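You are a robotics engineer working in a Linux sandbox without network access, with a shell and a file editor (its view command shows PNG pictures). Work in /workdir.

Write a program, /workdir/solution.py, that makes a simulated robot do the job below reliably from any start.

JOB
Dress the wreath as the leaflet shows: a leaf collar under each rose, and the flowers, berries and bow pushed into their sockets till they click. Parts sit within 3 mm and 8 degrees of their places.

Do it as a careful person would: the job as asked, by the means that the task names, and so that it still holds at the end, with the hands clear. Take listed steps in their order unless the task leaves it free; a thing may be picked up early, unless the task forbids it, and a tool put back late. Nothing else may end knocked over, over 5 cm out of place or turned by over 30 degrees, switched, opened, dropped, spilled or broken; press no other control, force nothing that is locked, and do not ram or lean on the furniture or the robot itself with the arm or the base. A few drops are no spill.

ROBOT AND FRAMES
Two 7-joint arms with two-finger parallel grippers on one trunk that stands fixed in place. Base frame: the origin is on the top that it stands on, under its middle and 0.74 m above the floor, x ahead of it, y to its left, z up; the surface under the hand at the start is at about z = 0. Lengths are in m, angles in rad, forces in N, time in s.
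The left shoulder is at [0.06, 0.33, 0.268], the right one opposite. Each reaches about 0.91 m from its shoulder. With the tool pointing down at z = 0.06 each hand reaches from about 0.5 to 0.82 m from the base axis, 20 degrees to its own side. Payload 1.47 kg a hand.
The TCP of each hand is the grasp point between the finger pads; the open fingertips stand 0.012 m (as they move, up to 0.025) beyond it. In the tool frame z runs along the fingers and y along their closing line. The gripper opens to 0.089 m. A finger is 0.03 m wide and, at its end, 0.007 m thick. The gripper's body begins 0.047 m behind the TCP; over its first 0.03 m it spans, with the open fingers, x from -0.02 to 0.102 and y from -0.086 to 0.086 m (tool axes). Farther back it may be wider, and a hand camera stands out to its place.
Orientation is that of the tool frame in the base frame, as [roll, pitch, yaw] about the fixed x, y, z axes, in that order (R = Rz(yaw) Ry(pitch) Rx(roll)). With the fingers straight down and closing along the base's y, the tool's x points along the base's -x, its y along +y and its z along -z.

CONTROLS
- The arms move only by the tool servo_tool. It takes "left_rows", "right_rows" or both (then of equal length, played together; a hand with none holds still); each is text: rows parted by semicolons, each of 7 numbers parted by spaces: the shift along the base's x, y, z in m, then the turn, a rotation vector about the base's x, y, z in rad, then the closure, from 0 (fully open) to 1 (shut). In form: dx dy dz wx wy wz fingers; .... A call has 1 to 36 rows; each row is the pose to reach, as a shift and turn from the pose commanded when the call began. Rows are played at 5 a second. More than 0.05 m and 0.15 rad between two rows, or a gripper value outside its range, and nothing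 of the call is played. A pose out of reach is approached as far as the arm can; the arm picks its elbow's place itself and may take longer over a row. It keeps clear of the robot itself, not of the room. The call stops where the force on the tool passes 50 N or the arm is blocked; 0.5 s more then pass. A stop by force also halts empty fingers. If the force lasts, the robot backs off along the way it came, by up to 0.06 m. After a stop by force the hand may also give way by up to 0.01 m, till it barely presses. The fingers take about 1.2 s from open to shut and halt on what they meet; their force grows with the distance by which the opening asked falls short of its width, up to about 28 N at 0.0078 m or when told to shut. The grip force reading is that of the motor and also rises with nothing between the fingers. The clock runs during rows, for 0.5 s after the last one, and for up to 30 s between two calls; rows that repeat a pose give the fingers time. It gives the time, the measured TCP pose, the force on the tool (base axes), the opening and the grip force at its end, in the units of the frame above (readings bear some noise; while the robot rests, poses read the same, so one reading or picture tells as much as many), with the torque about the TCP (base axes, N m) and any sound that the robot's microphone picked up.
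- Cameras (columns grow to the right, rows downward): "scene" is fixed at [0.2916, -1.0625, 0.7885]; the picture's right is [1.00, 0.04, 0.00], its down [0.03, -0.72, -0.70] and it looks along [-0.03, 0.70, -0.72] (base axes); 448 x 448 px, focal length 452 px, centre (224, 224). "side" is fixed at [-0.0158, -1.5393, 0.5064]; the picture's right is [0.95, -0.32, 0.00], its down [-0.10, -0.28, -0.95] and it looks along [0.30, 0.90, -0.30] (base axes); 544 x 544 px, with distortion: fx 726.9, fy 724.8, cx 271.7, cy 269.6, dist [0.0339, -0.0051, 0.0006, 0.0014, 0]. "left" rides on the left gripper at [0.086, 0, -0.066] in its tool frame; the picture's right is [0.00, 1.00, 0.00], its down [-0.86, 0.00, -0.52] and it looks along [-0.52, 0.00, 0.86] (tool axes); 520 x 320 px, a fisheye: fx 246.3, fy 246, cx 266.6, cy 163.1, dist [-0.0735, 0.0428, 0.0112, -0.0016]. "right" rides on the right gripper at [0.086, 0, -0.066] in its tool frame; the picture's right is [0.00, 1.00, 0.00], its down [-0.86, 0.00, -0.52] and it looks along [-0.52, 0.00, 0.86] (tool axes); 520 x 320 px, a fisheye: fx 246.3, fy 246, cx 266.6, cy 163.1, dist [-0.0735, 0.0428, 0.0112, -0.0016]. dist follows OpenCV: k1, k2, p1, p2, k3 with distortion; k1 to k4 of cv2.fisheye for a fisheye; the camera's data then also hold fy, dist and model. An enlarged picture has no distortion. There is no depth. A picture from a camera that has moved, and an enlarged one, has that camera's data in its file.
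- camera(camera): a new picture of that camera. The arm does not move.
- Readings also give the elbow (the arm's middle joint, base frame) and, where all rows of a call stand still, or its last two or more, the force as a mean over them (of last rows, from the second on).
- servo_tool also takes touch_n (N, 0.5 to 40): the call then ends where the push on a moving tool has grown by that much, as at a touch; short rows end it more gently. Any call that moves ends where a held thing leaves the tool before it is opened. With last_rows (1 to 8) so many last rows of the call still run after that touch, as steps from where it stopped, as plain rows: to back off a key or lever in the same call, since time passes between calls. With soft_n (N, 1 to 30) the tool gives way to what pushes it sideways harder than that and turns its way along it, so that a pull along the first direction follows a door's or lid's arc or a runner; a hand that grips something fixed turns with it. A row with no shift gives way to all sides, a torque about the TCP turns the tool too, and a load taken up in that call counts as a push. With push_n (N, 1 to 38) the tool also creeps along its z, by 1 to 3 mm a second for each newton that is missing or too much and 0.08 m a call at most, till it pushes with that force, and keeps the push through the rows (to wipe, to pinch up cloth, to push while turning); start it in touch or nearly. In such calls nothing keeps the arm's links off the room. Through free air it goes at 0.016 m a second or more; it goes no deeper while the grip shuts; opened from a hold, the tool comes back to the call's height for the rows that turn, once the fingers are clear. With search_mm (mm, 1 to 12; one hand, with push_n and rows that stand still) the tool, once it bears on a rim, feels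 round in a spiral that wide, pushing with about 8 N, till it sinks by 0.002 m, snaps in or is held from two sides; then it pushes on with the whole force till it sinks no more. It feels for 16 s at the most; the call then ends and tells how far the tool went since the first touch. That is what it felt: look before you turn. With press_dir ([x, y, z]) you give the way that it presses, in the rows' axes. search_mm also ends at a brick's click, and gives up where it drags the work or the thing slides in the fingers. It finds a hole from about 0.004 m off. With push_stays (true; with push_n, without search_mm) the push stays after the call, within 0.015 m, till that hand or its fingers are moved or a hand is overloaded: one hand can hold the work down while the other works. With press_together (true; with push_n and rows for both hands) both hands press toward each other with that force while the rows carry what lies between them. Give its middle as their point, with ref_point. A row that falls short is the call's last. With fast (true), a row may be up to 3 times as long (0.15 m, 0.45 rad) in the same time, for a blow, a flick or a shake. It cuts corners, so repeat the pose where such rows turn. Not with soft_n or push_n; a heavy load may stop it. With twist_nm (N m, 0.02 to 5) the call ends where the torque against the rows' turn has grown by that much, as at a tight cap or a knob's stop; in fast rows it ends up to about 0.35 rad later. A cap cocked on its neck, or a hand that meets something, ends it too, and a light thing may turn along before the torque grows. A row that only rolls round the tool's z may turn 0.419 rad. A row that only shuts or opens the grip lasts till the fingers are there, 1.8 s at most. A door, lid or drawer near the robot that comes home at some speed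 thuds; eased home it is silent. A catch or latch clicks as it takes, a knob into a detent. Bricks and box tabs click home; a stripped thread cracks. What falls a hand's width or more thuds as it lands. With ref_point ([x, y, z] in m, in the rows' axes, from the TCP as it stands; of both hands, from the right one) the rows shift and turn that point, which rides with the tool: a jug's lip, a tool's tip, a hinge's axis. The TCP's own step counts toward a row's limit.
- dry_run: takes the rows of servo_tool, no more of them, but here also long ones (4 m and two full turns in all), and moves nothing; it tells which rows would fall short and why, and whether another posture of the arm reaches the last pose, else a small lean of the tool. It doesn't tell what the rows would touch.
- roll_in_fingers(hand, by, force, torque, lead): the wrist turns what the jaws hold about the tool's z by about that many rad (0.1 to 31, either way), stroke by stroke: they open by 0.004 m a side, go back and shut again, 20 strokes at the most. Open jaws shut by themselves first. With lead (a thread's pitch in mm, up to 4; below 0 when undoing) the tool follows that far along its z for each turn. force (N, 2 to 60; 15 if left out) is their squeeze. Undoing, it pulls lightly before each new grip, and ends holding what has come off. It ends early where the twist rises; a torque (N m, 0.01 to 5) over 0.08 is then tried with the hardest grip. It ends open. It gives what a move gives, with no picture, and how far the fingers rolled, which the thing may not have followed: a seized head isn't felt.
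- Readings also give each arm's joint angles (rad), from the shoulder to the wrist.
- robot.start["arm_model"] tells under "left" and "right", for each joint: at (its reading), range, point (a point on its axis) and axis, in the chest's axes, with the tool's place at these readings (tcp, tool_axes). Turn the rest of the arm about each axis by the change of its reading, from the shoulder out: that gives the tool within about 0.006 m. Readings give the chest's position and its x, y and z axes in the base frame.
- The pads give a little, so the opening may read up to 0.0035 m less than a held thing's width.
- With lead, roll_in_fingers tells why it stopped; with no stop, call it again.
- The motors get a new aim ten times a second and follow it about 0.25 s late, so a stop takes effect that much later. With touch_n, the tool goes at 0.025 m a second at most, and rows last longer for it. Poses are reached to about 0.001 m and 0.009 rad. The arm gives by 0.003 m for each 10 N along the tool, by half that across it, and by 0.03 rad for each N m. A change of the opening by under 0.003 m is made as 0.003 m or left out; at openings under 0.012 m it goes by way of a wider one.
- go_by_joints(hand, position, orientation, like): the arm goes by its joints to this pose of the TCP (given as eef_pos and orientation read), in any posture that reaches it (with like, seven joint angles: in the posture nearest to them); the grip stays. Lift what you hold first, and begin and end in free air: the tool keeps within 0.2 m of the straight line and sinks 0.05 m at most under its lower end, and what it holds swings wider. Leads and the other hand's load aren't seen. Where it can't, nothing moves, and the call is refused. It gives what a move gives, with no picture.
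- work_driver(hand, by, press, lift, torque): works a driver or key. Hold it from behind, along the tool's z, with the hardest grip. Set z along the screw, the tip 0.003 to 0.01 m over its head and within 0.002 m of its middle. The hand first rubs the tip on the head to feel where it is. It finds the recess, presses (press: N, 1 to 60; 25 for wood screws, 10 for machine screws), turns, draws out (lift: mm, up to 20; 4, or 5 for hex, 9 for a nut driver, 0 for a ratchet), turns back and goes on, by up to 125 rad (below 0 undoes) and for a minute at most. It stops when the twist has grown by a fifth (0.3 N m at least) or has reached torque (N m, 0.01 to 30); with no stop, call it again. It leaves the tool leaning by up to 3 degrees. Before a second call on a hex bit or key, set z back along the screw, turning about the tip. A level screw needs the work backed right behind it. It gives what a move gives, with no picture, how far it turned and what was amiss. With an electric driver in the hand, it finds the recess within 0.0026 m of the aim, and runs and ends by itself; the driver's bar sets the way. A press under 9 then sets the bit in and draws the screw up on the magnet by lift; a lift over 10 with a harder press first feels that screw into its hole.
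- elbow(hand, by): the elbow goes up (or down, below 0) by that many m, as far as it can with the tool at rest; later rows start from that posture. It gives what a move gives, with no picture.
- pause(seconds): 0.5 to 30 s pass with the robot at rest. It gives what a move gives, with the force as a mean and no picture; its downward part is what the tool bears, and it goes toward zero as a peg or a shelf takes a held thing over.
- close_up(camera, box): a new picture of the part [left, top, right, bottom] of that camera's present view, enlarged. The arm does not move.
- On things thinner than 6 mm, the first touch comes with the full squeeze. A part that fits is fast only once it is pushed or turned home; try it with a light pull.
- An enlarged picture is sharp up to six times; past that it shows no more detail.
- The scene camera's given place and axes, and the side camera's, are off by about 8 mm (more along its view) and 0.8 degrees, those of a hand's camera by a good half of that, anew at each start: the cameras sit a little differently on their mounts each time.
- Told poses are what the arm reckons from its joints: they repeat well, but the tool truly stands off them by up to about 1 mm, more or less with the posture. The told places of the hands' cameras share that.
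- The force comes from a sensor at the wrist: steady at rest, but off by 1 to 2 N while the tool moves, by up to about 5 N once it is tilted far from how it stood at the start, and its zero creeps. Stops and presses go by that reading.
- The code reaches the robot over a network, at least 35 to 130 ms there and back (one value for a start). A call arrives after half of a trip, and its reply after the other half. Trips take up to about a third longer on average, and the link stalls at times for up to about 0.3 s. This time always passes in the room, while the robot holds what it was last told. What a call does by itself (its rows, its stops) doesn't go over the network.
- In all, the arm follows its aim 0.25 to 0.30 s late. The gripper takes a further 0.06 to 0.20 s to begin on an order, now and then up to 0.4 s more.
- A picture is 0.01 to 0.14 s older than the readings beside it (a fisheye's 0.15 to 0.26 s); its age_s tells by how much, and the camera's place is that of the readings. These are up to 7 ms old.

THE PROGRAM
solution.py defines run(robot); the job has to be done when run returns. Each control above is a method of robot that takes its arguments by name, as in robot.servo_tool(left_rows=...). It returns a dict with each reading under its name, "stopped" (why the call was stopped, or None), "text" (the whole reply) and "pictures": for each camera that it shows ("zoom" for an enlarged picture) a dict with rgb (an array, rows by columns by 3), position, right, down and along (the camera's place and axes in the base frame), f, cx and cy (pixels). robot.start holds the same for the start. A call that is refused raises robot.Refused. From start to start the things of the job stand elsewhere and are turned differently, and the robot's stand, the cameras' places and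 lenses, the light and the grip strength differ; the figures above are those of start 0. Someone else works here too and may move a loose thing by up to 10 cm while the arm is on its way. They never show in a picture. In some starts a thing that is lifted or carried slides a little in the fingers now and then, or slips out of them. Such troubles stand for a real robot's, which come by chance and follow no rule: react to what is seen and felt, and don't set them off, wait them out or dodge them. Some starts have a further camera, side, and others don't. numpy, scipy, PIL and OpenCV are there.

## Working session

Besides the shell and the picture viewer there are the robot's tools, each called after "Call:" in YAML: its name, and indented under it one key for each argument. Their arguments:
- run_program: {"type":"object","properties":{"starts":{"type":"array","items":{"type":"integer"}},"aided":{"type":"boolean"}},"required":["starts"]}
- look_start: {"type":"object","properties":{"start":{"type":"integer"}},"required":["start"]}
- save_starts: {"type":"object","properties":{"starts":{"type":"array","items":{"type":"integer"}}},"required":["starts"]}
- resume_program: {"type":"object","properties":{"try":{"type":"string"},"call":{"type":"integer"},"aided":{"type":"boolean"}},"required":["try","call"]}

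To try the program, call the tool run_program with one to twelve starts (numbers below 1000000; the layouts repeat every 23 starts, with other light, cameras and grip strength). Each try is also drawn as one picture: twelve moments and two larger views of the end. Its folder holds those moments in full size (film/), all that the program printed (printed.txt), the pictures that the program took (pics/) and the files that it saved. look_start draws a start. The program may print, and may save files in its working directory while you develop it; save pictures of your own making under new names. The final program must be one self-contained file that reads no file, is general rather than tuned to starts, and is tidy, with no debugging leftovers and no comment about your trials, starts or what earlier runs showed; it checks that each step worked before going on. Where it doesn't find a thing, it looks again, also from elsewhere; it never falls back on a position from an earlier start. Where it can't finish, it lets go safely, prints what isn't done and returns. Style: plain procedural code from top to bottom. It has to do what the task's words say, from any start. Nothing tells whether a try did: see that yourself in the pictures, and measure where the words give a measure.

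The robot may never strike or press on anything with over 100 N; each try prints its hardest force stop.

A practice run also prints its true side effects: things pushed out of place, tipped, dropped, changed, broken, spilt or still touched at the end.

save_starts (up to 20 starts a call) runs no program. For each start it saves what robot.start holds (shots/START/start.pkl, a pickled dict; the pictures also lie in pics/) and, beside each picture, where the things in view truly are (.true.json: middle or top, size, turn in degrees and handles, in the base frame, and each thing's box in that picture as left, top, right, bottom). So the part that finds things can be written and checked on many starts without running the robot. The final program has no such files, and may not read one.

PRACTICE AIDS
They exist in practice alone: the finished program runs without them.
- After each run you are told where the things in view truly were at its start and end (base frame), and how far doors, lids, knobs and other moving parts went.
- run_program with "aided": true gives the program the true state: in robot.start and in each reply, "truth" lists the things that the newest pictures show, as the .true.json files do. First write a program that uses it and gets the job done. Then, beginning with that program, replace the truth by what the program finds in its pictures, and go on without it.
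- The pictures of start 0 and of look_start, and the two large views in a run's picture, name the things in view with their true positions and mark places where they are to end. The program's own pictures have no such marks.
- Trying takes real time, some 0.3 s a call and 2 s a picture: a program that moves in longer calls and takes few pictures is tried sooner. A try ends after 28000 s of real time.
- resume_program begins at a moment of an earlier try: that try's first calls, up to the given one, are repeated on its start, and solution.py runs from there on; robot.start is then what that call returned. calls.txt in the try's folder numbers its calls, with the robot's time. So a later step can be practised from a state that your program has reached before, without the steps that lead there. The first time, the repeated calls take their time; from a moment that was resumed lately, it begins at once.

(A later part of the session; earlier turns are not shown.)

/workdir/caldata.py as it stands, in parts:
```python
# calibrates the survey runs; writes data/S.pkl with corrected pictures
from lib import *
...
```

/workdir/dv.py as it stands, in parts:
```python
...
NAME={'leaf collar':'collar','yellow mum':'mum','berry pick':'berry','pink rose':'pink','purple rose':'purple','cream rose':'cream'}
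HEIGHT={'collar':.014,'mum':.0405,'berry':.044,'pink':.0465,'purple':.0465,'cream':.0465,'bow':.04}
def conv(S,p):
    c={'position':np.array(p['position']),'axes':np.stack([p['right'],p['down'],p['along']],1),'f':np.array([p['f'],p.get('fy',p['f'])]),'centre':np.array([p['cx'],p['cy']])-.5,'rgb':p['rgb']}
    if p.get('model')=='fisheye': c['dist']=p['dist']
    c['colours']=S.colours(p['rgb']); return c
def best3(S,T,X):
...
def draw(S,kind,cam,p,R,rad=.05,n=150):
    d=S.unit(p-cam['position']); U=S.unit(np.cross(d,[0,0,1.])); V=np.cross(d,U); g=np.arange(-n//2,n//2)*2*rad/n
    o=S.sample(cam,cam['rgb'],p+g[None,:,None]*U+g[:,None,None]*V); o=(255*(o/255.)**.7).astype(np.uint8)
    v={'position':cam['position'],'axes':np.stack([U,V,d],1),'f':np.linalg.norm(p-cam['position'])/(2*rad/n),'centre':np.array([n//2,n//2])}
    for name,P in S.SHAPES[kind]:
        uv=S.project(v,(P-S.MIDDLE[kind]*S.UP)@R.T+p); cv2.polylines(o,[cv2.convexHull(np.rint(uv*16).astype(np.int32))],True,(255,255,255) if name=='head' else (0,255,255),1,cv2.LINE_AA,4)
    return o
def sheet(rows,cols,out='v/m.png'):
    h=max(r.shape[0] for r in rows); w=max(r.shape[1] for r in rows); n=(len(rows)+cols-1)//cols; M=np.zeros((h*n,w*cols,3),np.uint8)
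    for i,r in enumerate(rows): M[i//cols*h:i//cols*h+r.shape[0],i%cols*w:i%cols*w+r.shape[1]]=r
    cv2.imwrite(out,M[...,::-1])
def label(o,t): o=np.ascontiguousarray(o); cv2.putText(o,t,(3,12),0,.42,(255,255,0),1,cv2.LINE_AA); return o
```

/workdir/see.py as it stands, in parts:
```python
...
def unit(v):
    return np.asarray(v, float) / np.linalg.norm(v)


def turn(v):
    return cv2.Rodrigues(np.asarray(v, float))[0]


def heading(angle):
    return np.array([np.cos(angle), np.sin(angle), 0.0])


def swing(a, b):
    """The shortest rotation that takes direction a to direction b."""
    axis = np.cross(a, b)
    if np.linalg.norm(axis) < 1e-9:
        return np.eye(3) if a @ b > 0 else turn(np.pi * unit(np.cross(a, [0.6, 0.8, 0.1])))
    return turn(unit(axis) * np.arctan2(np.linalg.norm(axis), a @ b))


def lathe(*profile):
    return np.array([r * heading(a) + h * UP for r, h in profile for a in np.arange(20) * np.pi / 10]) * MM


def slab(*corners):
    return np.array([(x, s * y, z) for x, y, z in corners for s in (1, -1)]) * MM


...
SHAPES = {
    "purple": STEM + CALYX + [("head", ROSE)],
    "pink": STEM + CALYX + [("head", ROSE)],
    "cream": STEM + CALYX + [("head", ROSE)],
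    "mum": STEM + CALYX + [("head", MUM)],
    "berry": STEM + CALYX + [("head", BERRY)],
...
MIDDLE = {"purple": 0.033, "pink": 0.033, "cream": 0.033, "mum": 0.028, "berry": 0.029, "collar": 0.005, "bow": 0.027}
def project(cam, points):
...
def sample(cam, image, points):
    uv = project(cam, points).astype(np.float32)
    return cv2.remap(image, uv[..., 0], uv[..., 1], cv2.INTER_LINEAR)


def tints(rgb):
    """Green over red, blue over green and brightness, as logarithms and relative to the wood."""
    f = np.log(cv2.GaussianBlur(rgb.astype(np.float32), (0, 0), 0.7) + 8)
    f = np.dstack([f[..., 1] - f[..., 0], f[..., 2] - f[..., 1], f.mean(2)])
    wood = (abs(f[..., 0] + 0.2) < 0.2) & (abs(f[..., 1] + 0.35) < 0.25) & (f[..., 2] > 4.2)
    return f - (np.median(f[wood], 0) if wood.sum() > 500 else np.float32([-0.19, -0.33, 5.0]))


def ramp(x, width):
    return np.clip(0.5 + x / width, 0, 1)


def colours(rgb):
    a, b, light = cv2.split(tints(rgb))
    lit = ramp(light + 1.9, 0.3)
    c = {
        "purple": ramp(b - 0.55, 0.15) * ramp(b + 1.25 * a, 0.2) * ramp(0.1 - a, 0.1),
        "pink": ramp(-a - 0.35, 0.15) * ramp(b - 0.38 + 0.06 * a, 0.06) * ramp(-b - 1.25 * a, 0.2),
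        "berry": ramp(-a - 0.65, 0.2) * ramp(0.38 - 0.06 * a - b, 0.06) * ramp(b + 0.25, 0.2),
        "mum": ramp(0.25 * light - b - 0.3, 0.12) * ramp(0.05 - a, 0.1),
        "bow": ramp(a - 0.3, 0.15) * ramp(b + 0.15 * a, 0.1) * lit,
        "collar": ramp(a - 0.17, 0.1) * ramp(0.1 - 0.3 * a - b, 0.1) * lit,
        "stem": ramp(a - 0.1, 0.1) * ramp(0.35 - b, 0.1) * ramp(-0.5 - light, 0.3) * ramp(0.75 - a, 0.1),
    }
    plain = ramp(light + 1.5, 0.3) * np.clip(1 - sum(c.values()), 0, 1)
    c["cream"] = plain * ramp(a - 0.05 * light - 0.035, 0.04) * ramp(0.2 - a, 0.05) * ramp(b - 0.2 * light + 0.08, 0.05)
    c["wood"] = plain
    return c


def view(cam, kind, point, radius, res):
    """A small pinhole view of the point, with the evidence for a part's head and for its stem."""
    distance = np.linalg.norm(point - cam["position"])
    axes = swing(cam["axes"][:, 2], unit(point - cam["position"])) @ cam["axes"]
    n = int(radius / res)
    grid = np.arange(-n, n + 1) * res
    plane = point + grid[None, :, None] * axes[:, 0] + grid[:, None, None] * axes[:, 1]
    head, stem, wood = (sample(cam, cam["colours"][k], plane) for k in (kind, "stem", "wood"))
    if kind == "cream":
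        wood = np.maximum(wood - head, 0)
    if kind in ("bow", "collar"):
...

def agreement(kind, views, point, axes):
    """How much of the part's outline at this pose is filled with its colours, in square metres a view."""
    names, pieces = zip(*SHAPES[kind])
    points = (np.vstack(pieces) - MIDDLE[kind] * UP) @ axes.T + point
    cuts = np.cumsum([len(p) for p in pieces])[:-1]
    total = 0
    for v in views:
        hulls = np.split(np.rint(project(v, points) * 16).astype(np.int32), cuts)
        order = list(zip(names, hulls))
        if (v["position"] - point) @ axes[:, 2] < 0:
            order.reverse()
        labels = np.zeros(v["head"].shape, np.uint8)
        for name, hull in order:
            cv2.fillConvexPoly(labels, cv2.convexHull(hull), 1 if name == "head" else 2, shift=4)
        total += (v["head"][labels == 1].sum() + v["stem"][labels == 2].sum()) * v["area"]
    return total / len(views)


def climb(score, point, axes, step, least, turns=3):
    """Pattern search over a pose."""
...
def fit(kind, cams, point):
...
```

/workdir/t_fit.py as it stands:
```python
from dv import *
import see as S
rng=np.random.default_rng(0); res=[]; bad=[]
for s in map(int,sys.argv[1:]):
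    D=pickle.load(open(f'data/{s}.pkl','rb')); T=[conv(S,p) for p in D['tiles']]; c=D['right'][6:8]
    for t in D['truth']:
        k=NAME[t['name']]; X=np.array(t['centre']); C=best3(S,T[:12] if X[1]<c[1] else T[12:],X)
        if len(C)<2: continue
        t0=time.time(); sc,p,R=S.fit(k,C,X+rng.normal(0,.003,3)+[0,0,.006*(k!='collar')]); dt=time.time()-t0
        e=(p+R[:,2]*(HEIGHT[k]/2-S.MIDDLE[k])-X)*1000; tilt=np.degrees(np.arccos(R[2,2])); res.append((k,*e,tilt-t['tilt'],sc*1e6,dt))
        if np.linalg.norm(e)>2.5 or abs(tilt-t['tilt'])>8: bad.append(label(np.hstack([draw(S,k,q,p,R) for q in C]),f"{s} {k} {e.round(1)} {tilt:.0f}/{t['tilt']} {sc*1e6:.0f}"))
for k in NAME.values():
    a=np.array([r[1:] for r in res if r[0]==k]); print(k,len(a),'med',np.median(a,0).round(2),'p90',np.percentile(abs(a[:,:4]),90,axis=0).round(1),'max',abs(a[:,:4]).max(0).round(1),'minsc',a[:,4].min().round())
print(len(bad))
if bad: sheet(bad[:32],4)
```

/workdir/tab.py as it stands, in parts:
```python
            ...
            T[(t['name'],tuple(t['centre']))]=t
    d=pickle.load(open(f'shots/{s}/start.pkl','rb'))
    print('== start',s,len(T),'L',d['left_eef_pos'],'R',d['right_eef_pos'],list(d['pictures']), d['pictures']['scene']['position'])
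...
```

View /workdir/v/m.png

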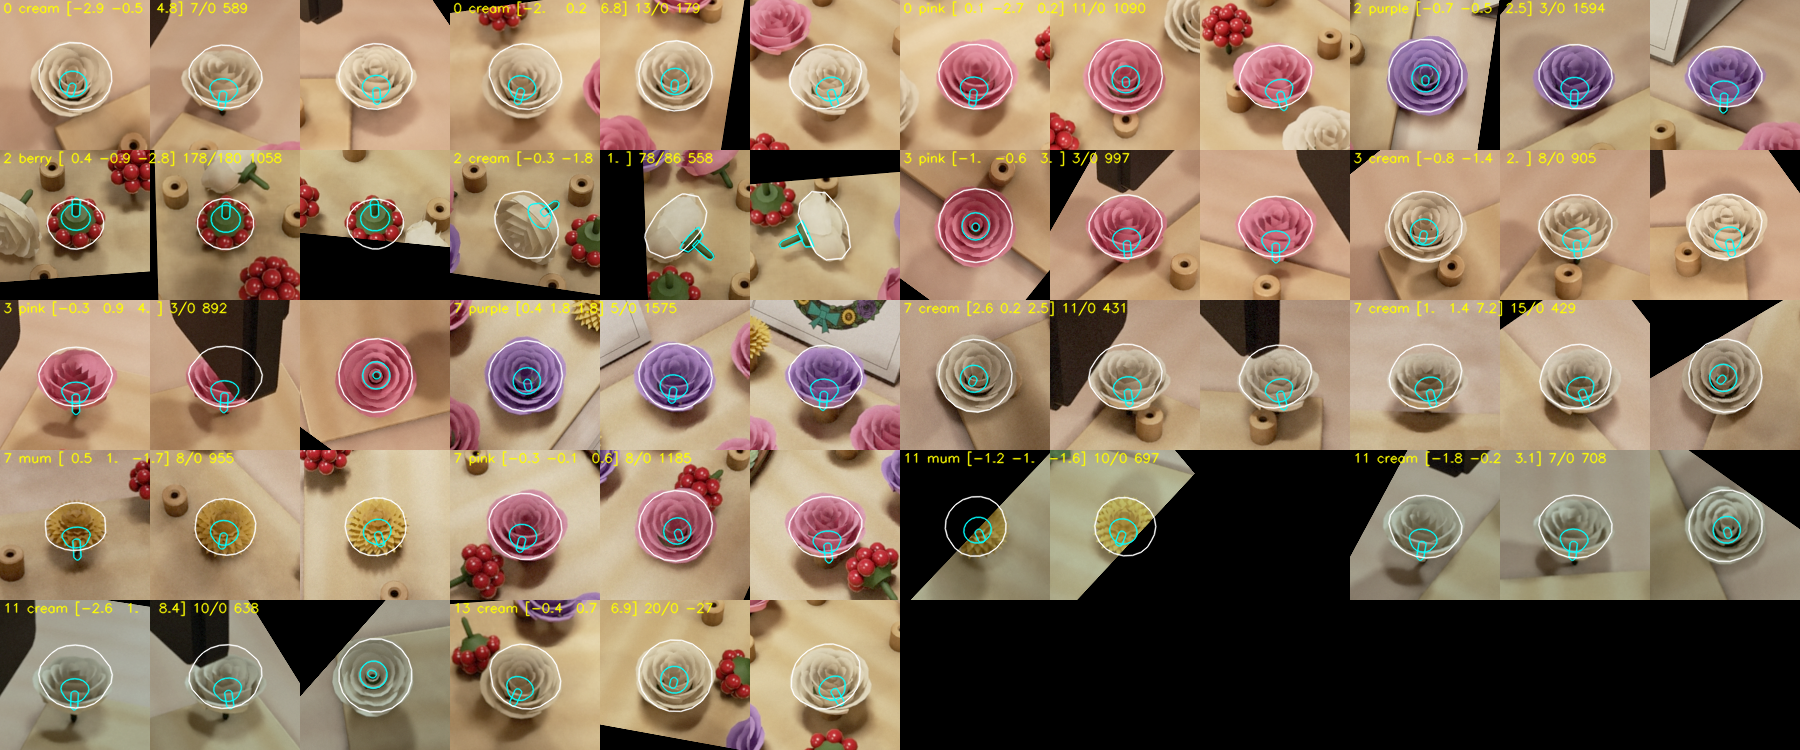

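```bash
cd /workdir && cat > t_ev.py <<'E'
from dv import *
import see as S
rows=[]
for s in map(int,sys.argv[2:]):
    D=pickle.load(open(f'data/{s}.pkl','rb')); T=[conv(S,p) for p in D['tiles']]; c=D['right'][6:8]
    for n,t in enumerate(D['truth']):
        k=NAME[t['name']]; X=np.array(t['centre']); C=best3(S,T[:12] if X[1]<c[1] else T[12:],X)
        if k not in sys.argv[1].split(',') or not C: continue
        q=C[(n+s)%len(C)]; v=S.view(q,k,X,.045,.0006); 
        g=np.arange(-75,76)*.0006; pl=X+g[None,:,None]*v['axes'][:,0]+g[:,None,None]*v['axes'][:,1]
        o=S.sample(q,q['rgb'],pl); e=np.dstack([np.clip(v['head'],0,1),np.clip(v['stem']/3,0,1),np.clip(-v['head'],0,1)*.6])
        rows.append(label(np.hstack([o[:149,:149],(e*255).astype(np.uint8)[:149,:149]]),f'{s} {k}'))
sheet(rows[:48],6)
E
python3 t_ev.py cream,mum,pink,berry 0 3 7 11 13 19
```

```text
(no output)
```

View /workdir/v/m.png

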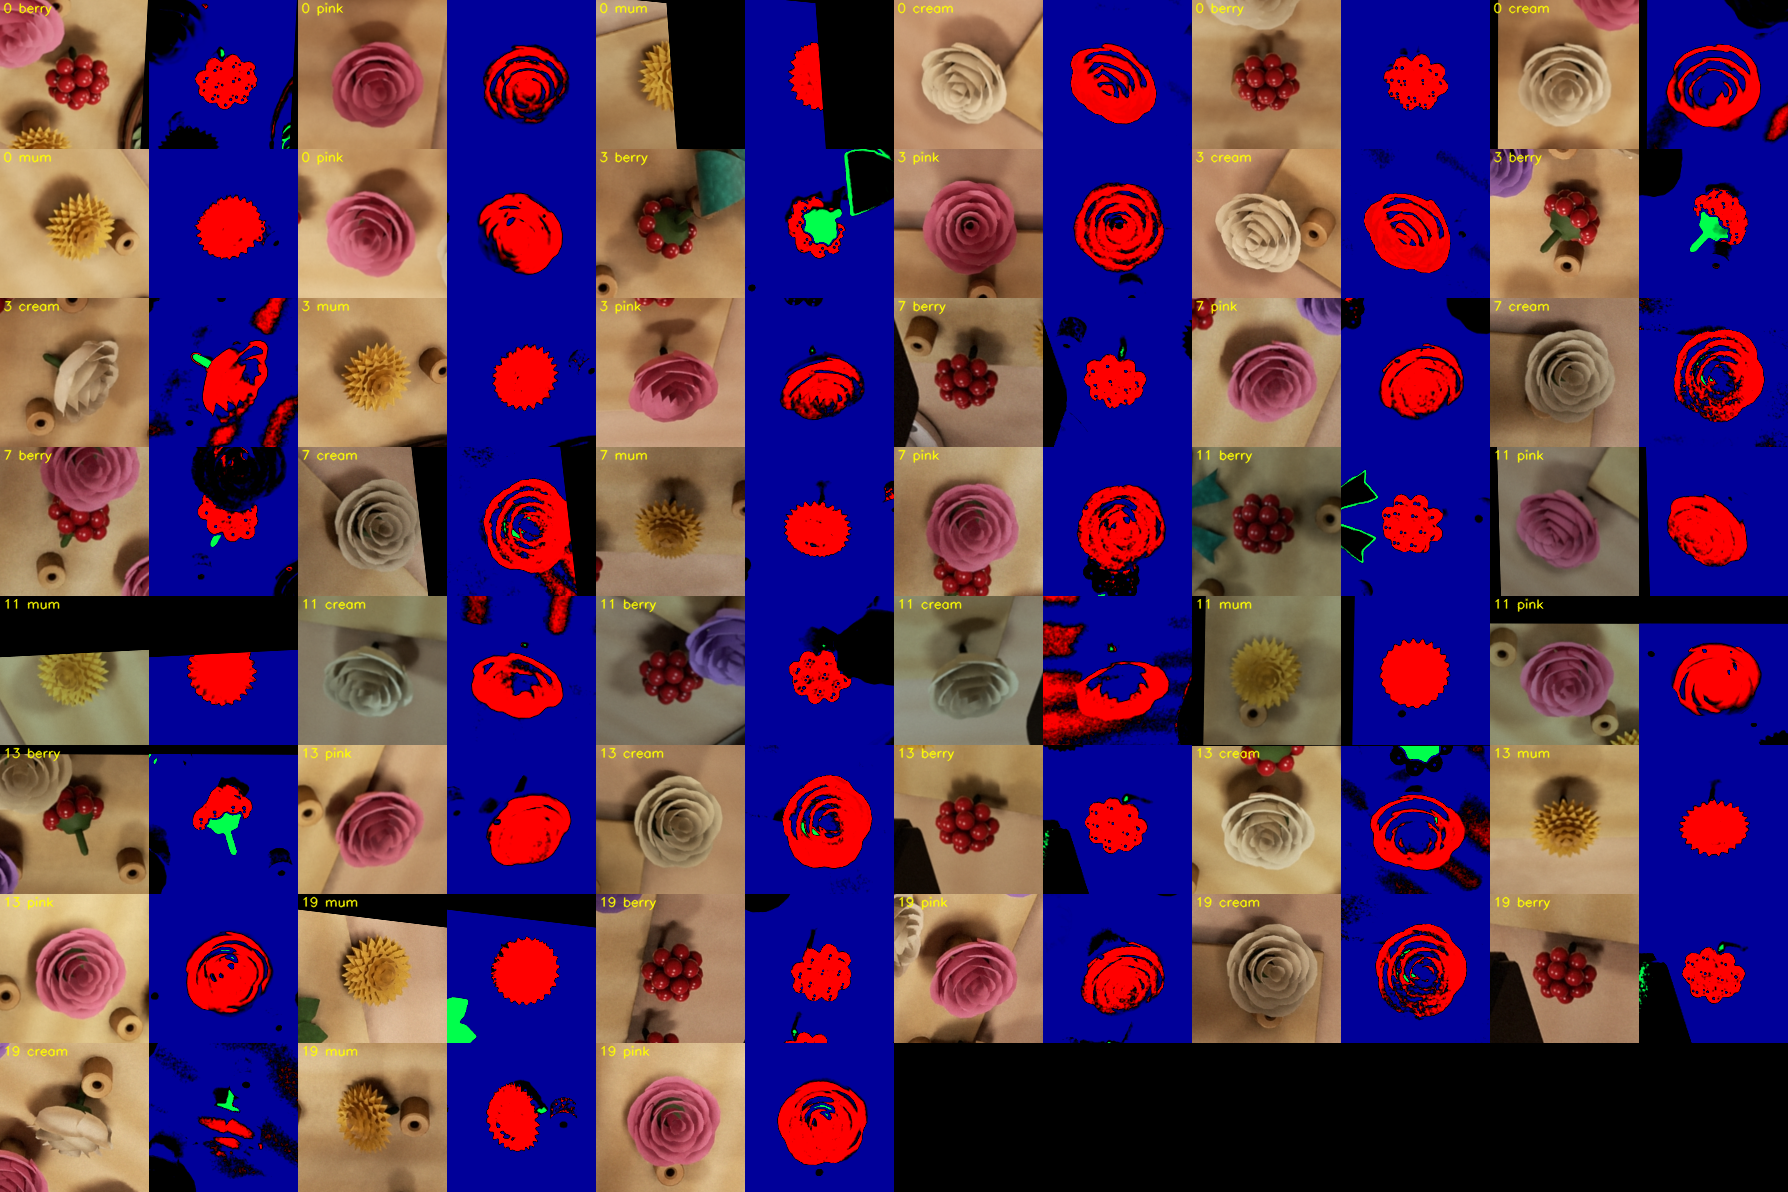

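```bash
cd /workdir && python3 - <<'E'
s=open('see.py').read()
a=s.index('def tints'); b=s.index('def agreement')
s=s[:a]+'''def tints(rgb):
    """Green over red, blue over green and brightness, as logarithms and relative to the wooden board."""
    f = np.log(cv2.GaussianBlur(rgb.astype(np.float32), (0, 0), 0.6) + 8)
    f = np.dstack([f[..., 1] - f[..., 0], f[..., 2] - f[..., 1], f.mean(2)])
    wood = f[(abs(f[..., 0] + 0.2) < 0.2) & (abs(f[..., 1] + 0.35) < 0.25) & (f[..., 2] > 4.2)]
    if len(wood) < 500:
        return f - np.float32([-0.19, -0.36, 5.0])
    return f - np.float32([np.percentile(wood[:, i], q) for i, q in enumerate((50, 35, 50))])


def ramp(x, width):
    return np.clip(0.5 + x / width, 0, 1)


def blur(image, sigma):
    return cv2.GaussianBlur(image, (0, 0), sigma)


def patch(cam, points):
    uv = project(cam, points).astype(np.float32)
    return cv2.remap(cam["tints"], uv[..., 0], uv[..., 1], cv2.INTER_LINEAR, borderValue=(0.2, 0.4, -3))


def colours(tint, res):
    """How well each pixel matches the colour of each kind of part, of a stem, and of bare wood."""
    a, b, light = cv2.split(tint)
    lit = ramp(light + 1.9, 0.3)
    c = {
        "purple": ramp(b - 0.45, 0.15) * ramp(b + 1.35 * a, 0.2) * ramp(0.05 - a, 0.1),
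        "pink": ramp(-a - 0.25, 0.1) * ramp(b + 0.25 * a - 0.17, 0.06) * ramp(-b - 1.35 * a, 0.2),
        "berry": ramp(-a - 0.6, 0.2) * ramp(0.17 - 0.25 * a - b, 0.06) * ramp(b + 0.25, 0.2),
        "mum": ramp(0.25 * light - b - 0.3, 0.12) * ramp(0.05 - a, 0.1),
        "bow": ramp(a - 0.27, 0.15) * ramp(b + 0.15 * a, 0.1) * lit,
        "collar": ramp(a - 0.17, 0.1) * ramp(0.1 - 0.3 * a - b, 0.1) * lit,
        "stem": ramp(a - 0.1, 0.1) * ramp(0.35 - b, 0.1) * ramp(-0.5 - light, 0.3) * ramp(0.75 - a, 0.1),
    }
    plain = ramp(light + 1.5, 0.3) * np.clip(1 - sum(c.values()), 0, 1)
    c["cream"] = c["wood"] = plain
    return c


def view(cam, kind, point, radius, res):
    """A small pinhole view of the point, with the evidence for a part's head and for its stem."""
    distance = np.linalg.norm(point - cam["position"])
    axes = swing(cam["axes"][:, 2], unit(point - cam["position"])) @ cam["axes"]
    n = int(radius / res)
    grid = np.arange(-n, n + 1) * res
    tint = patch(cam, point + grid[None, :, None] * axes[:, 0] + grid[:, None, None] * axes[:, 1])
    c = colours(tint, res)
    head, stem, wood = c[kind], c["stem"], c["wood"]
    if kind == "cream":
        wood = np.maximum(wood - head, 0)
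    if kind in ("bow", "collar"):
        stem = stem * (1 - head)
    return {"position": cam["position"], "axes": axes, "f": distance / res, "centre": np.array([n, n]), "tint": tint,
            "head": head - wood - 0.5 * stem, "stem": 3 * (stem - wood - head), "area": res ** 2}


'''+s[b:]
open('see.py','w').write(s)
s=open('dv.py').read(); s=s.replace("c['colours']=S.colours(p['rgb'])","c['tints']=S.tints(p['rgb'])"); open('dv.py','w').write(s)
E
cat > t_lda.py <<'E'
from dv import *
import see as S
from scipy.optimize import minimize
F=[];Y=[]
for s in range(23):
    D=pickle.load(open(f'data/{s}.pkl','rb')); T=[conv(S,p) for p in D['tiles'][:12]]
    for t in D['truth']:
        if t['name']!='cream rose' or t['tilt']>5: continue
        X=np.array(t['centre'])+[0,0,.033-.02325]
        for q in best3(S,T,X):
            res=.001; v=S.view(q,'cream',X,.05,res); a,b,L=cv2.split(v['tint']); w=S.colours(v['tint'],res)['wood']
            m=np.zeros(a.shape,np.uint8); cv2.fillConvexPoly(m,cv2.convexHull(np.rint(S.project(v,(S.ROSE-.033*S.UP)+X)).astype(np.int32)),1)
            ring=(cv2.dilate(m,np.ones((5,5),np.uint8))==0)&(w>.9); ins=(m>0)&(w>.9)
            if ring.sum()<500: continue
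            f=[x-np.median(x[w>.9]) for x in (a,b,L)]
            core=cv2.erode(w,np.ones((5,5),np.uint8))
            e=abs(L-S.blur(L,1.5))*core
            tex=np.minimum(S.blur(e,2),.04)
            cl=lambda x:cv2.morphologyEx(x*core,cv2.MORPH_CLOSE,np.ones((5,5),np.uint8))
            f=np.dstack(f+[tex,cl(f[0]+.3*f[1]-.11*f[2]),1+0*a])
            F+=[f[ins][::3],f[ring][::12]]; Y+=[np.ones(len(F[-2])),-np.ones(len(F[-1]))]
F=np.vstack(F).astype(float);Y=np.concatenate(Y); print(F.shape,Y.mean())
for cols in([0,1,2,5],[0,1,2,3,5],[0,1,2,3,4,5],[3,4,5],[3,5]):
    G=F[:,cols]/F[:,cols].std(0).clip(1e-3).clip(None,1); sd=F[:,cols].std(0).clip(1e-3); sd[-1]=1; G=F[:,cols]/sd
    r=minimize(lambda w:(np.logaddexp(0,-Y*(G@w)).mean(),G.T@(-Y/(1+np.exp(Y*(G@w))))/len(Y)),np.zeros(len(cols)),jac=True)
    print(cols,r.x/sd,r.fun,(np.sign(G@r.x)!=Y).mean())
E
python3 t_lda.py
```

```text
(139396, 6) -0.043358489483198946
[0, 1, 2, 5] [ 76.4454   9.8206 -19.2751  -2.281 ] 0.26022810166754173 0.07134351057419151
[0, 1, 2, 3, 5] [ 56.2546   5.9062 -10.739  181.4674  -6.425 ] 0.1426455918055725 0.053703119171281816
[0, 1, 2, 3, 4, 5] [ 32.1292  -3.003   -7.7095 176.3547  38.8951  -6.859 ] 0.11790500226199833 0.04170851387414273
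[3, 4, 5] [197.3202  40.7648  -6.3573] 0.1525438509698207 0.05611351832190307
[3, 5] [173.4698  -4.8977] 0.2969894229062165 0.11519699274010732
```

```bash
cd /workdir && python3 - <<'E'
s=open('see.py').read()
s=s.replace('''    c["cream"] = c["wood"] = plain
''','''    pale = np.uint8(np.clip(128 + 600 * (a + 0.1 * b - 0.2 * light) * plain, 0, 255))
    pale = (np.float32(pale) - cv2.medianBlur(pale, int(0.055 / res) * 2 + 1)) / 600
    petals = abs(light - blur(light, 0.0015 / res)) * cv2.erode(plain, np.ones((int(0.005 / res),) * 2, np.uint8))
    c["cream"] = plain * ramp(pale + 3.2 * np.minimum(blur(petals, 0.002 / res), 0.04) - 0.113, 0.07)
    c["wood"] = plain
''')
s=s.replace("wood = np.maximum(wood - head, 0)","wood = wood - head")
open('see.py','w').write(s)
E
python3 t_ev.py cream 0 1 2 3 4 5 6 7 8 9 10 11 12 13 14 15 16 17 18 19 20 21 22; cp v/m.png v/m2.png; python3 t_fit.py 0 2 3 7 11 13 19
```

```text
collar 40 med [   0.08   -0.33    0.45    2.67 2435.9     0.11] p90 [0.8 1.2 1.2 3.7] max [1.9 1.9 3.1 4. ] minsc 1461.0
mum 10 med [  0.05  -0.08  -1.77   7.92 901.63   0.12] p90 [ 1.1  1.6  3.3 13. ] max [ 1.3  3.   6.5 21.3] minsc 596.0
berry 14 med [  0.01   0.09  -0.1    2.47 762.68   0.17] p90 [1.4 1.2 1.6 6.7] max [1.7 1.7 2.8 8.6] minsc 712.0
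pink 14 med [  -0.09   -0.77    1.19    3.75 1506.25    0.17] p90 [1.5 1.3 1.7 7.2] max [1.7 1.5 4.  7.3] minsc 1101.0
purple 7 med [  -0.06   -0.32    2.09    5.66 1644.71    0.17] p90 [2.  1.1 2.5 6.9] max [2.  1.4 2.7 7.6] minsc 1629.0
cream 14 med [   0.21    0.26    1.25   12.55 1548.43    0.16] p90 [ 1.5  3.3  3.6 22.1] max [ 7.5  8.2 12.1 61.8] minsc 798.0
26
```

View /workdir/v/m2.png

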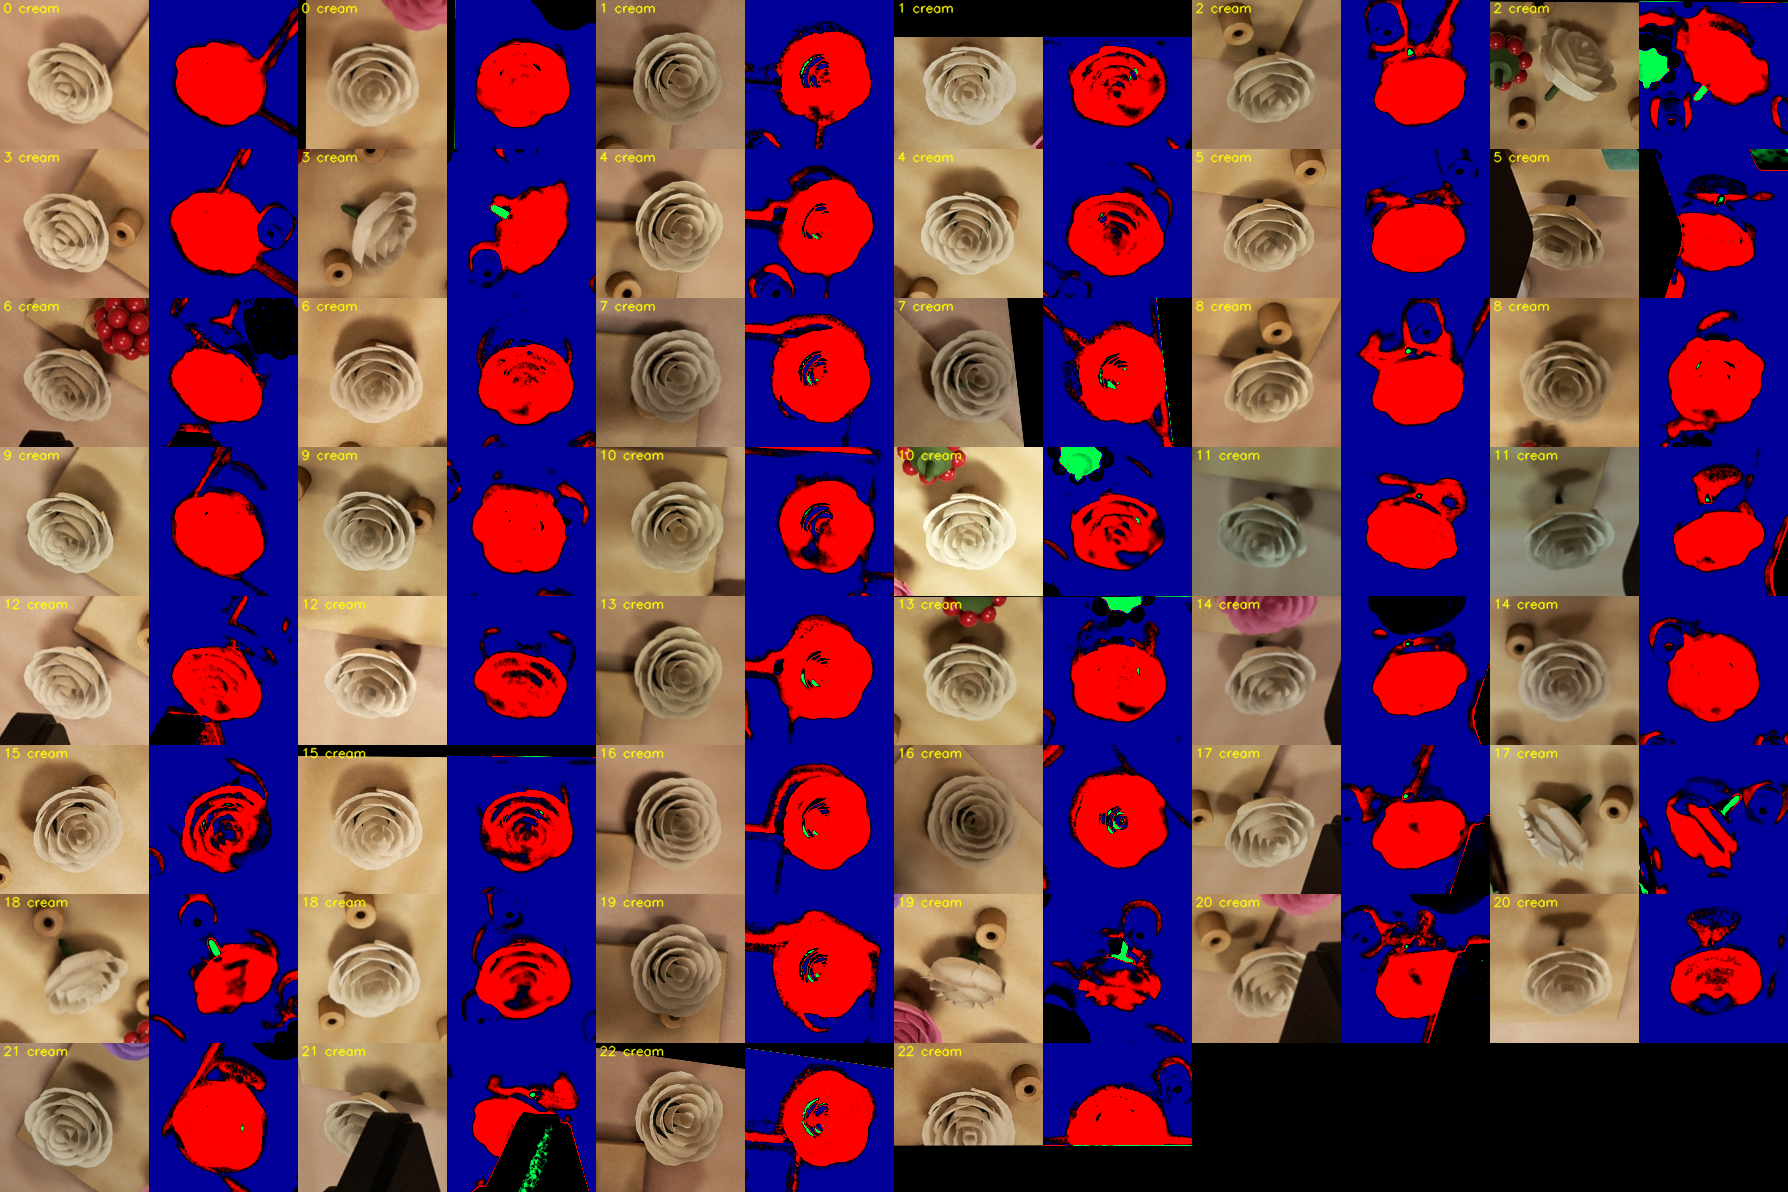

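```bash
cd /workdir && python3 - <<'E'
s=open('see.py').read()
a=s.index("    petals = abs("); b=s.index('    c["wood"] = plain')
s=s[:a]+'''    box = np.ones((int(0.0035 / res) * 2 + 1,) * 2, np.uint8)
    petals = cv2.erode(blur(abs(light - blur(light, 0.0015 / res)) * plain, 0.0015 / res), box)
    c["cream"] = plain * ramp(pale + 3 * np.minimum(petals, 0.03) - 0.065, 0.05)
    thin = ramp(cv2.morphologyEx(light, cv2.MORPH_BLACKHAT, box) - 0.45, 0.3) * ramp(a + 0.1, 0.1) * ramp(-1 - light, 0.3)
    c["stem"] = np.maximum(c["stem"], 0.7 * thin)
    plain = plain * (1 - thin)
'''+s[b:]
s=s.replace("wood = wood - head","wood = np.maximum(wood - head, 0)")
open('see.py','w').write(s)
E
cat > t_shape.py <<'E'
from dv import *
import see as S
which=sys.argv[1]
kinds={'rose':['pink','purple'],'mum':['mum'],'berry':['berry'],'collar':['collar'],'bow':['bow']}[which]
def build(x):
    if which in('rose','mum','berry'):
        sh=S.STEM+[('stem',S.lathe((x[0],15),(x[1],x[2]))),('head',S.lathe(*x[3:].reshape(-1,2)))]
    elif which=='collar': sh=[('head',S.lathe((12,0),(12,14)))]+[('head',S.slab(*x.reshape(-1,3))@S.turn(S.UP*k*np.pi/5).T) for k in range(10)]
    else:
        K=S.slab((-x[0],x[1],x[2]),(x[0],x[1],x[2]),(-x[0],x[1],x[3]),(x[0],x[1],x[3])); L=S.slab(*x[6:21].reshape(-1,3)); T=S.slab(*x[21:].reshape(-1,3))
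        sh=S.STEM+[('head',K)]+[('head',L@S.turn(S.UP*a).T) for a in(x[4]/40,-x[4]/40)]+[('head',T@S.turn(S.UP*a).T) for a in(x[5]/40,-x[5]/40)]
    for k in kinds: S.SHAPES[k]=sh
x=np.array({'rose':[7.5,9.5,20,15,20,21,24,25,33,20,42,6,46.5],'mum':[7.5,9.5,20,17,20,20,24,19,31,14,37,5,40.5],'berry':[7.5,12,20,15.5,20.5,18.7,25.5,17.5,30,13,38,4,44],
 'collar':[12,4,2,22,9,2.5,30,7,3,38,0,3.5],'bow':[8,8,17,35,62.8,18, 8,6,26,30,13,20,44,17,21,49,18,29,42,17,37, 8,4,22,25,6,21,48,9,18]}[which],float)
build(x); items=[]; B=pickle.load(open('data/bowpos.pk','rb'))
for s in range(23):
    D=pickle.load(open(f'data/{s}.pkl','rb')); c=D['right'][6:8]
    L=[(NAME[t['name']],np.array(t['centre']),t['tilt']) for t in D['truth'] if NAME[t['name']] in kinds] if which!='bow' else [('bow',B[s],0 if s in(14,20,22) else 20)]
    if which=='collar': L=L[s%5:][:1]
    T=[conv(S,p) for p in D['tiles']]
    for k,X,tilt in L:
        C=best3(S,T[:12] if X[1]<c[1] else T[12:],X)
        if len(C)<2: continue
        sc,p,R=S.fit(k,C,X+[0,0,.006*(k!='collar')])
        if tilt==0:
            R=S.swing(R[:,2],S.UP)@R; p=X+S.UP*(S.MIDDLE[k]-HEIGHT[k]/2) if k!='bow' else np.array([c[0]-.115,c[1]-.31,.011+S.MIDDLE[k]])
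        V=[S.view(q,k,p,.065 if k=='bow' else .045,.0005) for q in C]
        for v in V: del v['tint']
        items.append([k,V,p,R,tilt,s,[label(draw(S,k,q,p,R,.07 if k=='bow' else .05),str(s)) for q in C] and C if which=='bow' and 0 else None])
f=lambda:np.mean([S.agreement(k,V,p,R) for k,V,p,R,*_ in items])*1e6
print(len(items),f())
for step in(2,1,1,.5,.5):
    best=f()
    for rep in range(2):
      for i in range(len(x)):
        for d in(step,-step):
            y=x.copy(); y[i]+=d; build(y); v=f()
            if v>best+.05: best=v; x=y; break
    build(x)
    for it in items:
        if it[4]>0 or which in('collar','bow'):
            sc,p,R=S.climb(lambda p,r:S.agreement(it[0],it[1],p,r),it[2],it[3],.001,.0003)
            if it[4]>0: it[2:4]=p,R
            else: it[3]=S.swing(R[:,2],S.UP)@R
    print(step,round(best),x.tolist())
if which=='bow':
    for k,V,p,R,t,s,_ in items: print(s,p,'tilt %.0f'%np.degrees(np.arccos(R[2,2])),'yaw %.0f'%np.degrees(np.arctan2(R[1,0],R[0,0])),'tip',(p-R[:,2]*.027)[2].round(4),round(S.agreement(k,V,p,R)*1e6))
E
(python3 t_shape.py rose; python3 t_shape.py mum;python3 t_shape.py berry) > /tmp/a.txt 2>&1 & (python3 t_shape.py collar; python3 t_shape.py bow) > /tmp/b.txt 2>&1; wait; cat /tmp/a.txt /tmp/b.txt
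```

```text
69 1484.629
2 1545 [7.5, 7.5, 20.0, 15.0, 20.0, 19.0, 24.0, 27.0, 35.0, 18.0, 42.0, 4.0, 46.5]
1 1549 [7.5, 8.5, 18.0, 16.0, 20.0, 19.0, 24.0, 26.0, 35.0, 20.0, 42.0, 4.0, 46.5]
1 1550 [6.5, 8.5, 18.0, 16.0, 20.0, 20.0, 25.0, 26.0, 35.0, 19.0, 42.0, 4.0, 45.5]
0.5 1558 [6.5, 8.5, 18.0, 16.5, 20.0, 20.0, 25.0, 26.5, 35.0, 19.0, 42.0, 4.0, 45.5]
0.5 1558 [6.5, 8.5, 18.0, 16.5, 20.0, 20.0, 25.0, 26.5, 35.0, 19.0, 42.0, 4.0, 45.5]
33 850.5923
2 867 [3.5, 9.5, 20.0, 17.0, 20.0, 20.0, 24.0, 17.0, 33.0, 12.0, 35.0, 5.0, 40.5]
1 870 [3.5, 9.5, 20.0, 17.0, 20.0, 20.0, 25.0, 16.0, 33.0, 12.0, 36.0, 4.0, 38.5]
1 871 [5.5, 9.5, 20.0, 17.0, 20.0, 20.0, 25.0, 16.0, 33.0, 13.0, 36.0, 4.0, 37.5]
0.5 871 [5.5, 9.5, 20.0, 17.0, 20.0, 20.0, 25.0, 16.5, 33.0, 13.0, 36.0, 4.0, 37.5]
0.5 871 [5.5, 9.5, 20.0, 17.0, 20.0, 20.0, 25.0, 16.5, 33.0, 13.0, 36.0, 4.0, 37.5]
45 802.17126
2 803 [7.5, 12.0, 20.0, 15.5, 20.5, 18.7, 25.5, 15.5, 30.0, 13.0, 38.0, 2.0, 42.0]
1 806 [6.5, 11.0, 20.0, 15.5, 20.5, 18.7, 26.5, 15.5, 30.0, 13.0, 37.0, 2.0, 42.0]
1 807 [6.5, 11.0, 20.0, 15.5, 20.5, 18.7, 26.5, 15.5, 30.0, 13.0, 37.0, 2.0, 42.0]
0.5 810 [7.0, 11.5, 20.5, 15.5, 20.5, 18.2, 26.0, 15.5, 30.0, 14.0, 36.0, 2.0, 42.0]
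0.5 811 [7.0, 11.5, 20.5, 15.5, 20.5, 18.2, 26.0, 15.5, 30.0, 14.0, 36.0, 2.0, 42.0]
21 2318.9805
2 2385 [12.0, 4.0, 2.0, 22.0, 11.0, 4.5, 32.0, 7.0, 3.0, 38.0, 0.0, 3.5]
1 2388 [12.0, 4.0, 2.0, 21.0, 11.0, 3.5, 32.0, 7.0, 3.0, 39.0, 0.0, 3.5]
1 2389 [12.0, 4.0, 2.0, 21.0, 11.0, 3.5, 32.0, 7.0, 3.0, 39.0, 0.0, 3.5]
0.5 2394 [12.0, 4.0, 2.0, 21.5, 11.5, 3.5, 31.5, 7.0, 3.5, 39.0, 0.0, 3.5]
0.5 2394 [12.0, 4.0, 2.0, 21.5, 11.5, 3.5, 31.5, 7.0, 3.5, 39.0, 0.0, 3.5]
23 1572.9592
2 1656 [6.0, 8.0, 19.0, 37.0, 62.8, 20.0, 8.0, 6.0, 28.0, 32.0, 13.0, 18.0, 44.0, 17.0, 21.0, 47.0, 16.0, 27.0, 42.0, 17.0, 37.0, 6.0, 6.0, 22.0, 25.0, 6.0, 21.0, 48.0, 9.0, 18.0]
1 1717 [7.0, 7.0, 19.0, 36.0, 62.8, 20.0, 8.0, 6.0, 28.0, 32.0, 13.0, 18.0, 44.0, 18.0, 21.0, 47.0, 17.0, 27.0, 41.0, 17.0, 37.0, 7.0, 5.0, 20.0, 24.0, 5.0, 21.0, 47.0, 9.0, 19.0]
1 1734 [7.0, 7.0, 19.0, 36.0, 63.8, 20.0, 8.0, 6.0, 28.0, 33.0, 13.0, 18.0, 44.0, 17.0, 21.0, 47.0, 17.0, 27.0, 41.0, 17.0, 37.0, 6.0, 5.0, 20.0, 24.0, 5.0, 21.0, 46.0, 9.0, 19.0]
0.5 1759 [7.5, 7.0, 19.0, 36.0, 64.3, 20.0, 7.5, 6.5, 28.5, 33.5, 13.5, 18.5, 44.0, 17.0, 21.0, 46.5, 17.5, 28.0, 40.5, 16.5, 37.0, 6.5, 4.5, 20.0, 24.0, 5.0, 21.0, 46.0, 9.5, 19.0]
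0.5 1765 [7.5, 7.0, 19.0, 36.0, 64.8, 20.0, 7.5, 6.5, 28.5, 33.5, 13.5, 18.5, 44.0, 17.0, 21.0, 46.5, 17.5, 28.0, 40.5, 16.5, 37.0, 6.5, 4.5, 20.0, 24.0, 4.5, 21.0, 46.0, 9.5, 19.0]
0 [ 0.1626 -0.5605  0.0345] tilt 21 yaw 73 tip 0.0093 2335
1 [ 0.1874 -0.4139  0.024 ] tilt 25 yaw -80 tip -0.0004 1238
2 [ 0.1731 -0.6198  0.032 ] tilt 31 yaw 123 tip 0.0088 1706
3 [ 0.178  -0.5354  0.0323] tilt 28 yaw -135 tip 0.0084 1627
4 [ 0.1519 -0.5592  0.0325] tilt 29 yaw -154 tip 0.0088 401
5 [ 0.2421 -0.4869  0.0343] tilt 23 yaw 104 tip 0.0093 2045
6 [ 0.1639 -0.5351  0.0333] tilt 21 yaw -43 tip 0.0081 2390
7 [ 0.3073 -0.6637  0.033 ] tilt 23 yaw 172 tip 0.0082 2232
8 [ 0.2072 -0.6106  0.0345] tilt 21 yaw 95 tip 0.0093 2417
9 [ 0.1488 -0.5425  0.0265] tilt 11 yaw -29 tip -0.0 2338
10 [ 0.139  -0.5252  0.0253] tilt 20 yaw -164 tip -0.0002 1700
11 [ 0.1847 -0.493   0.035 ] tilt 23 yaw -1 tip 0.0101 2626
12 [ 0.2089 -0.589   0.0335] tilt 24 yaw 159 tip 0.0089 2114
13 [ 0.1594 -0.5154  0.032 ] tilt 30 yaw -149 tip 0.0086 1512
14 [ 0.2148 -0.5496  0.038 ] tilt 0 yaw 163 tip 0.011 2429
15 [ 0.15   -0.5773  0.0315] tilt 30 yaw -172 tip 0.0081 813
16 [ 0.1758 -0.5003  0.0345] tilt 22 yaw 9 tip 0.0094 2652
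17 [ 0.2067 -0.6288  0.0335] tilt 29 yaw 177 tip 0.01 1279
18 [ 0.1388 -0.5741  0.0253] tilt 23 yaw -63 tip 0.0004 1915
19 [ 0.1481 -0.5986  0.0305] tilt 37 yaw -122 tip 0.0088 1451
20 [ 0.215  -0.5505  0.038 ] tilt 0 yaw -180 tip 0.011 2352
21 [ 0.1479 -0.5964  0.033 ] tilt 29 yaw -115 tip 0.0094 1010
22 [ 0.2156 -0.5502  0.038 ] tilt 0 yaw 35 tip 0.011 73
```

```bash
cd /workdir && cat > t_leaf.py <<'E'
from dv import *
import see as S
from scipy.optimize import minimize
def corners(x):
    o=np.array([x[0],x[1],0]); u=S.heading(x[2]+np.pi/2); v=S.heading(x[2])*np.sin(x[3])+S.UP*np.cos(x[3])
    return np.array([o+u*x[4]/2,o-u*x[4]/2,o-u*x[4]/2+v*x[5],o+u*x[4]/2+v*x[5]])
def edge(x):
    C=corners(x); t=np.linspace(0,1,25)[:,None]; return np.vstack([C[i]*(1-t)+C[(i+1)%4]*t for i in range(4)])
rows=[]
for s in range(23):
    D=pickle.load(open(f'data/{s}.pkl','rb')); c=D['right'][6:8]
    cams=[conv(S,p) for p in D['over']+[p for h,p in D['cal']]]
    d=pickle.load(open(f'shots/{s}/start.pkl','rb')); cams+=[conv(S,d['pictures'][k]) for k in('scene',)]
    for q in cams:
        a,b,L=cv2.split(q['tints']); pap=S.ramp(a+b-.25*L-.24,.08)*S.ramp(L+1,.3); q['e']=np.where(L>-1,2*pap-1,-.2*(q['rgb'].sum(2)>6)).astype(np.float32)
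    def f(x):
        t=0
        for q in cams:
            m=np.zeros(q['e'].shape,np.uint8); E=edge(x); 
            if ((E-q['position'])@q['axes'][:,2]).min()<.02 and 'dist' not in q: continue
            if ((E-q['position'])@q['axes'][:,2]).min()<-.1: continue
            cv2.fillPoly(m,[np.rint(S.project(q,E)*16).astype(np.int32)],1,shift=4); t+=q['e'][m>0].sum()/np.mean(q['f'])**2*np.sum((E.mean(0)-q['position'])**2)
        return -t
    x=np.array([c[0]+.22,c[1],0,.6,.42,.3]); best=f(x)
    for st in(.02,.01,.005,.002):
        for rep in range(8):
            b0=best
            for i in range(6):
                for sg in(1,-1):
                    y=x.copy(); y[i]+=sg*st*(4 if i in(2,3) else 1); v=f(y)
                    if v<best: best,x=v,y; break
            if b0==best: break
    print(s,(x-np.r_[c,0,0,0,0]).round(3))
    if s<6:
        for q in (cams[0],cams[4],cams[-1]):
            o=q['rgb'].copy(); cv2.polylines(o,[S.project(q,edge(x)).astype(np.int32)],True,(0,255,255)); rows.append(o[:320])
sheet(rows[:12],3)
E
python3 t_leaf.py
```

```text
0 [ 0.228 -0.075 -0.012  0.968  0.34   0.152]
1 [ 0.235 -0.03   0.02   0.02   0.3    0.085]
2 [ 0.228  0.    -0.008  1.716  0.387  0.566]
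3 [0.22  0.012 0.048 1.416 0.408 0.584]
4 [ 0.257  0.083 -0.38   0.28   0.225  0.301]
5 [ 0.225  0.015 -0.12   0.46   0.375  0.3  ]
6 [ 0.263  0.055 -0.22   0.16   0.17   0.48 ]
7 [ 0.257  0.04  -0.488 -0.068  0.249  0.118]
8 [0.21  0.02  0.    1.1   0.408 0.265]
9 [ 0.237 -0.04  -0.16   0.16   0.158  0.483]
10 [0.225 0.015 0.04  0.572 0.406 0.3  ]
11 [ 0.213  0.046 -0.02   1.568  0.445  0.576]
12 [ 0.257  0.037 -0.228  0.08   0.193  0.522]
13 [ 0.26   0.02  -0.4    0.64   0.335  0.32 ]
14 [ 0.236 -0.006 -0.04   1.18   0.358  0.556]
15 [ 0.285  0.16  -0.3    0.1    0.16   0.54 ]
16 [ 0.342  0.194 -0.22   0.072  0.158  0.503]
17 [0.225 0.015 0.02  1.28  0.397 0.516]
18 [ 0.252  0.025 -0.28  -0.     0.18   0.5  ]
19 [ 0.273  0.027 -0.396  0.376  0.401  0.276]
20 [ 0.255 -0.007 -0.132  0.972  0.392  0.402]
21 [ 0.256 -0.003 -0.332  0.144  0.246  0.113]
22 [ 0.213 -0.025  0.052  0.96   0.403  0.167]
```

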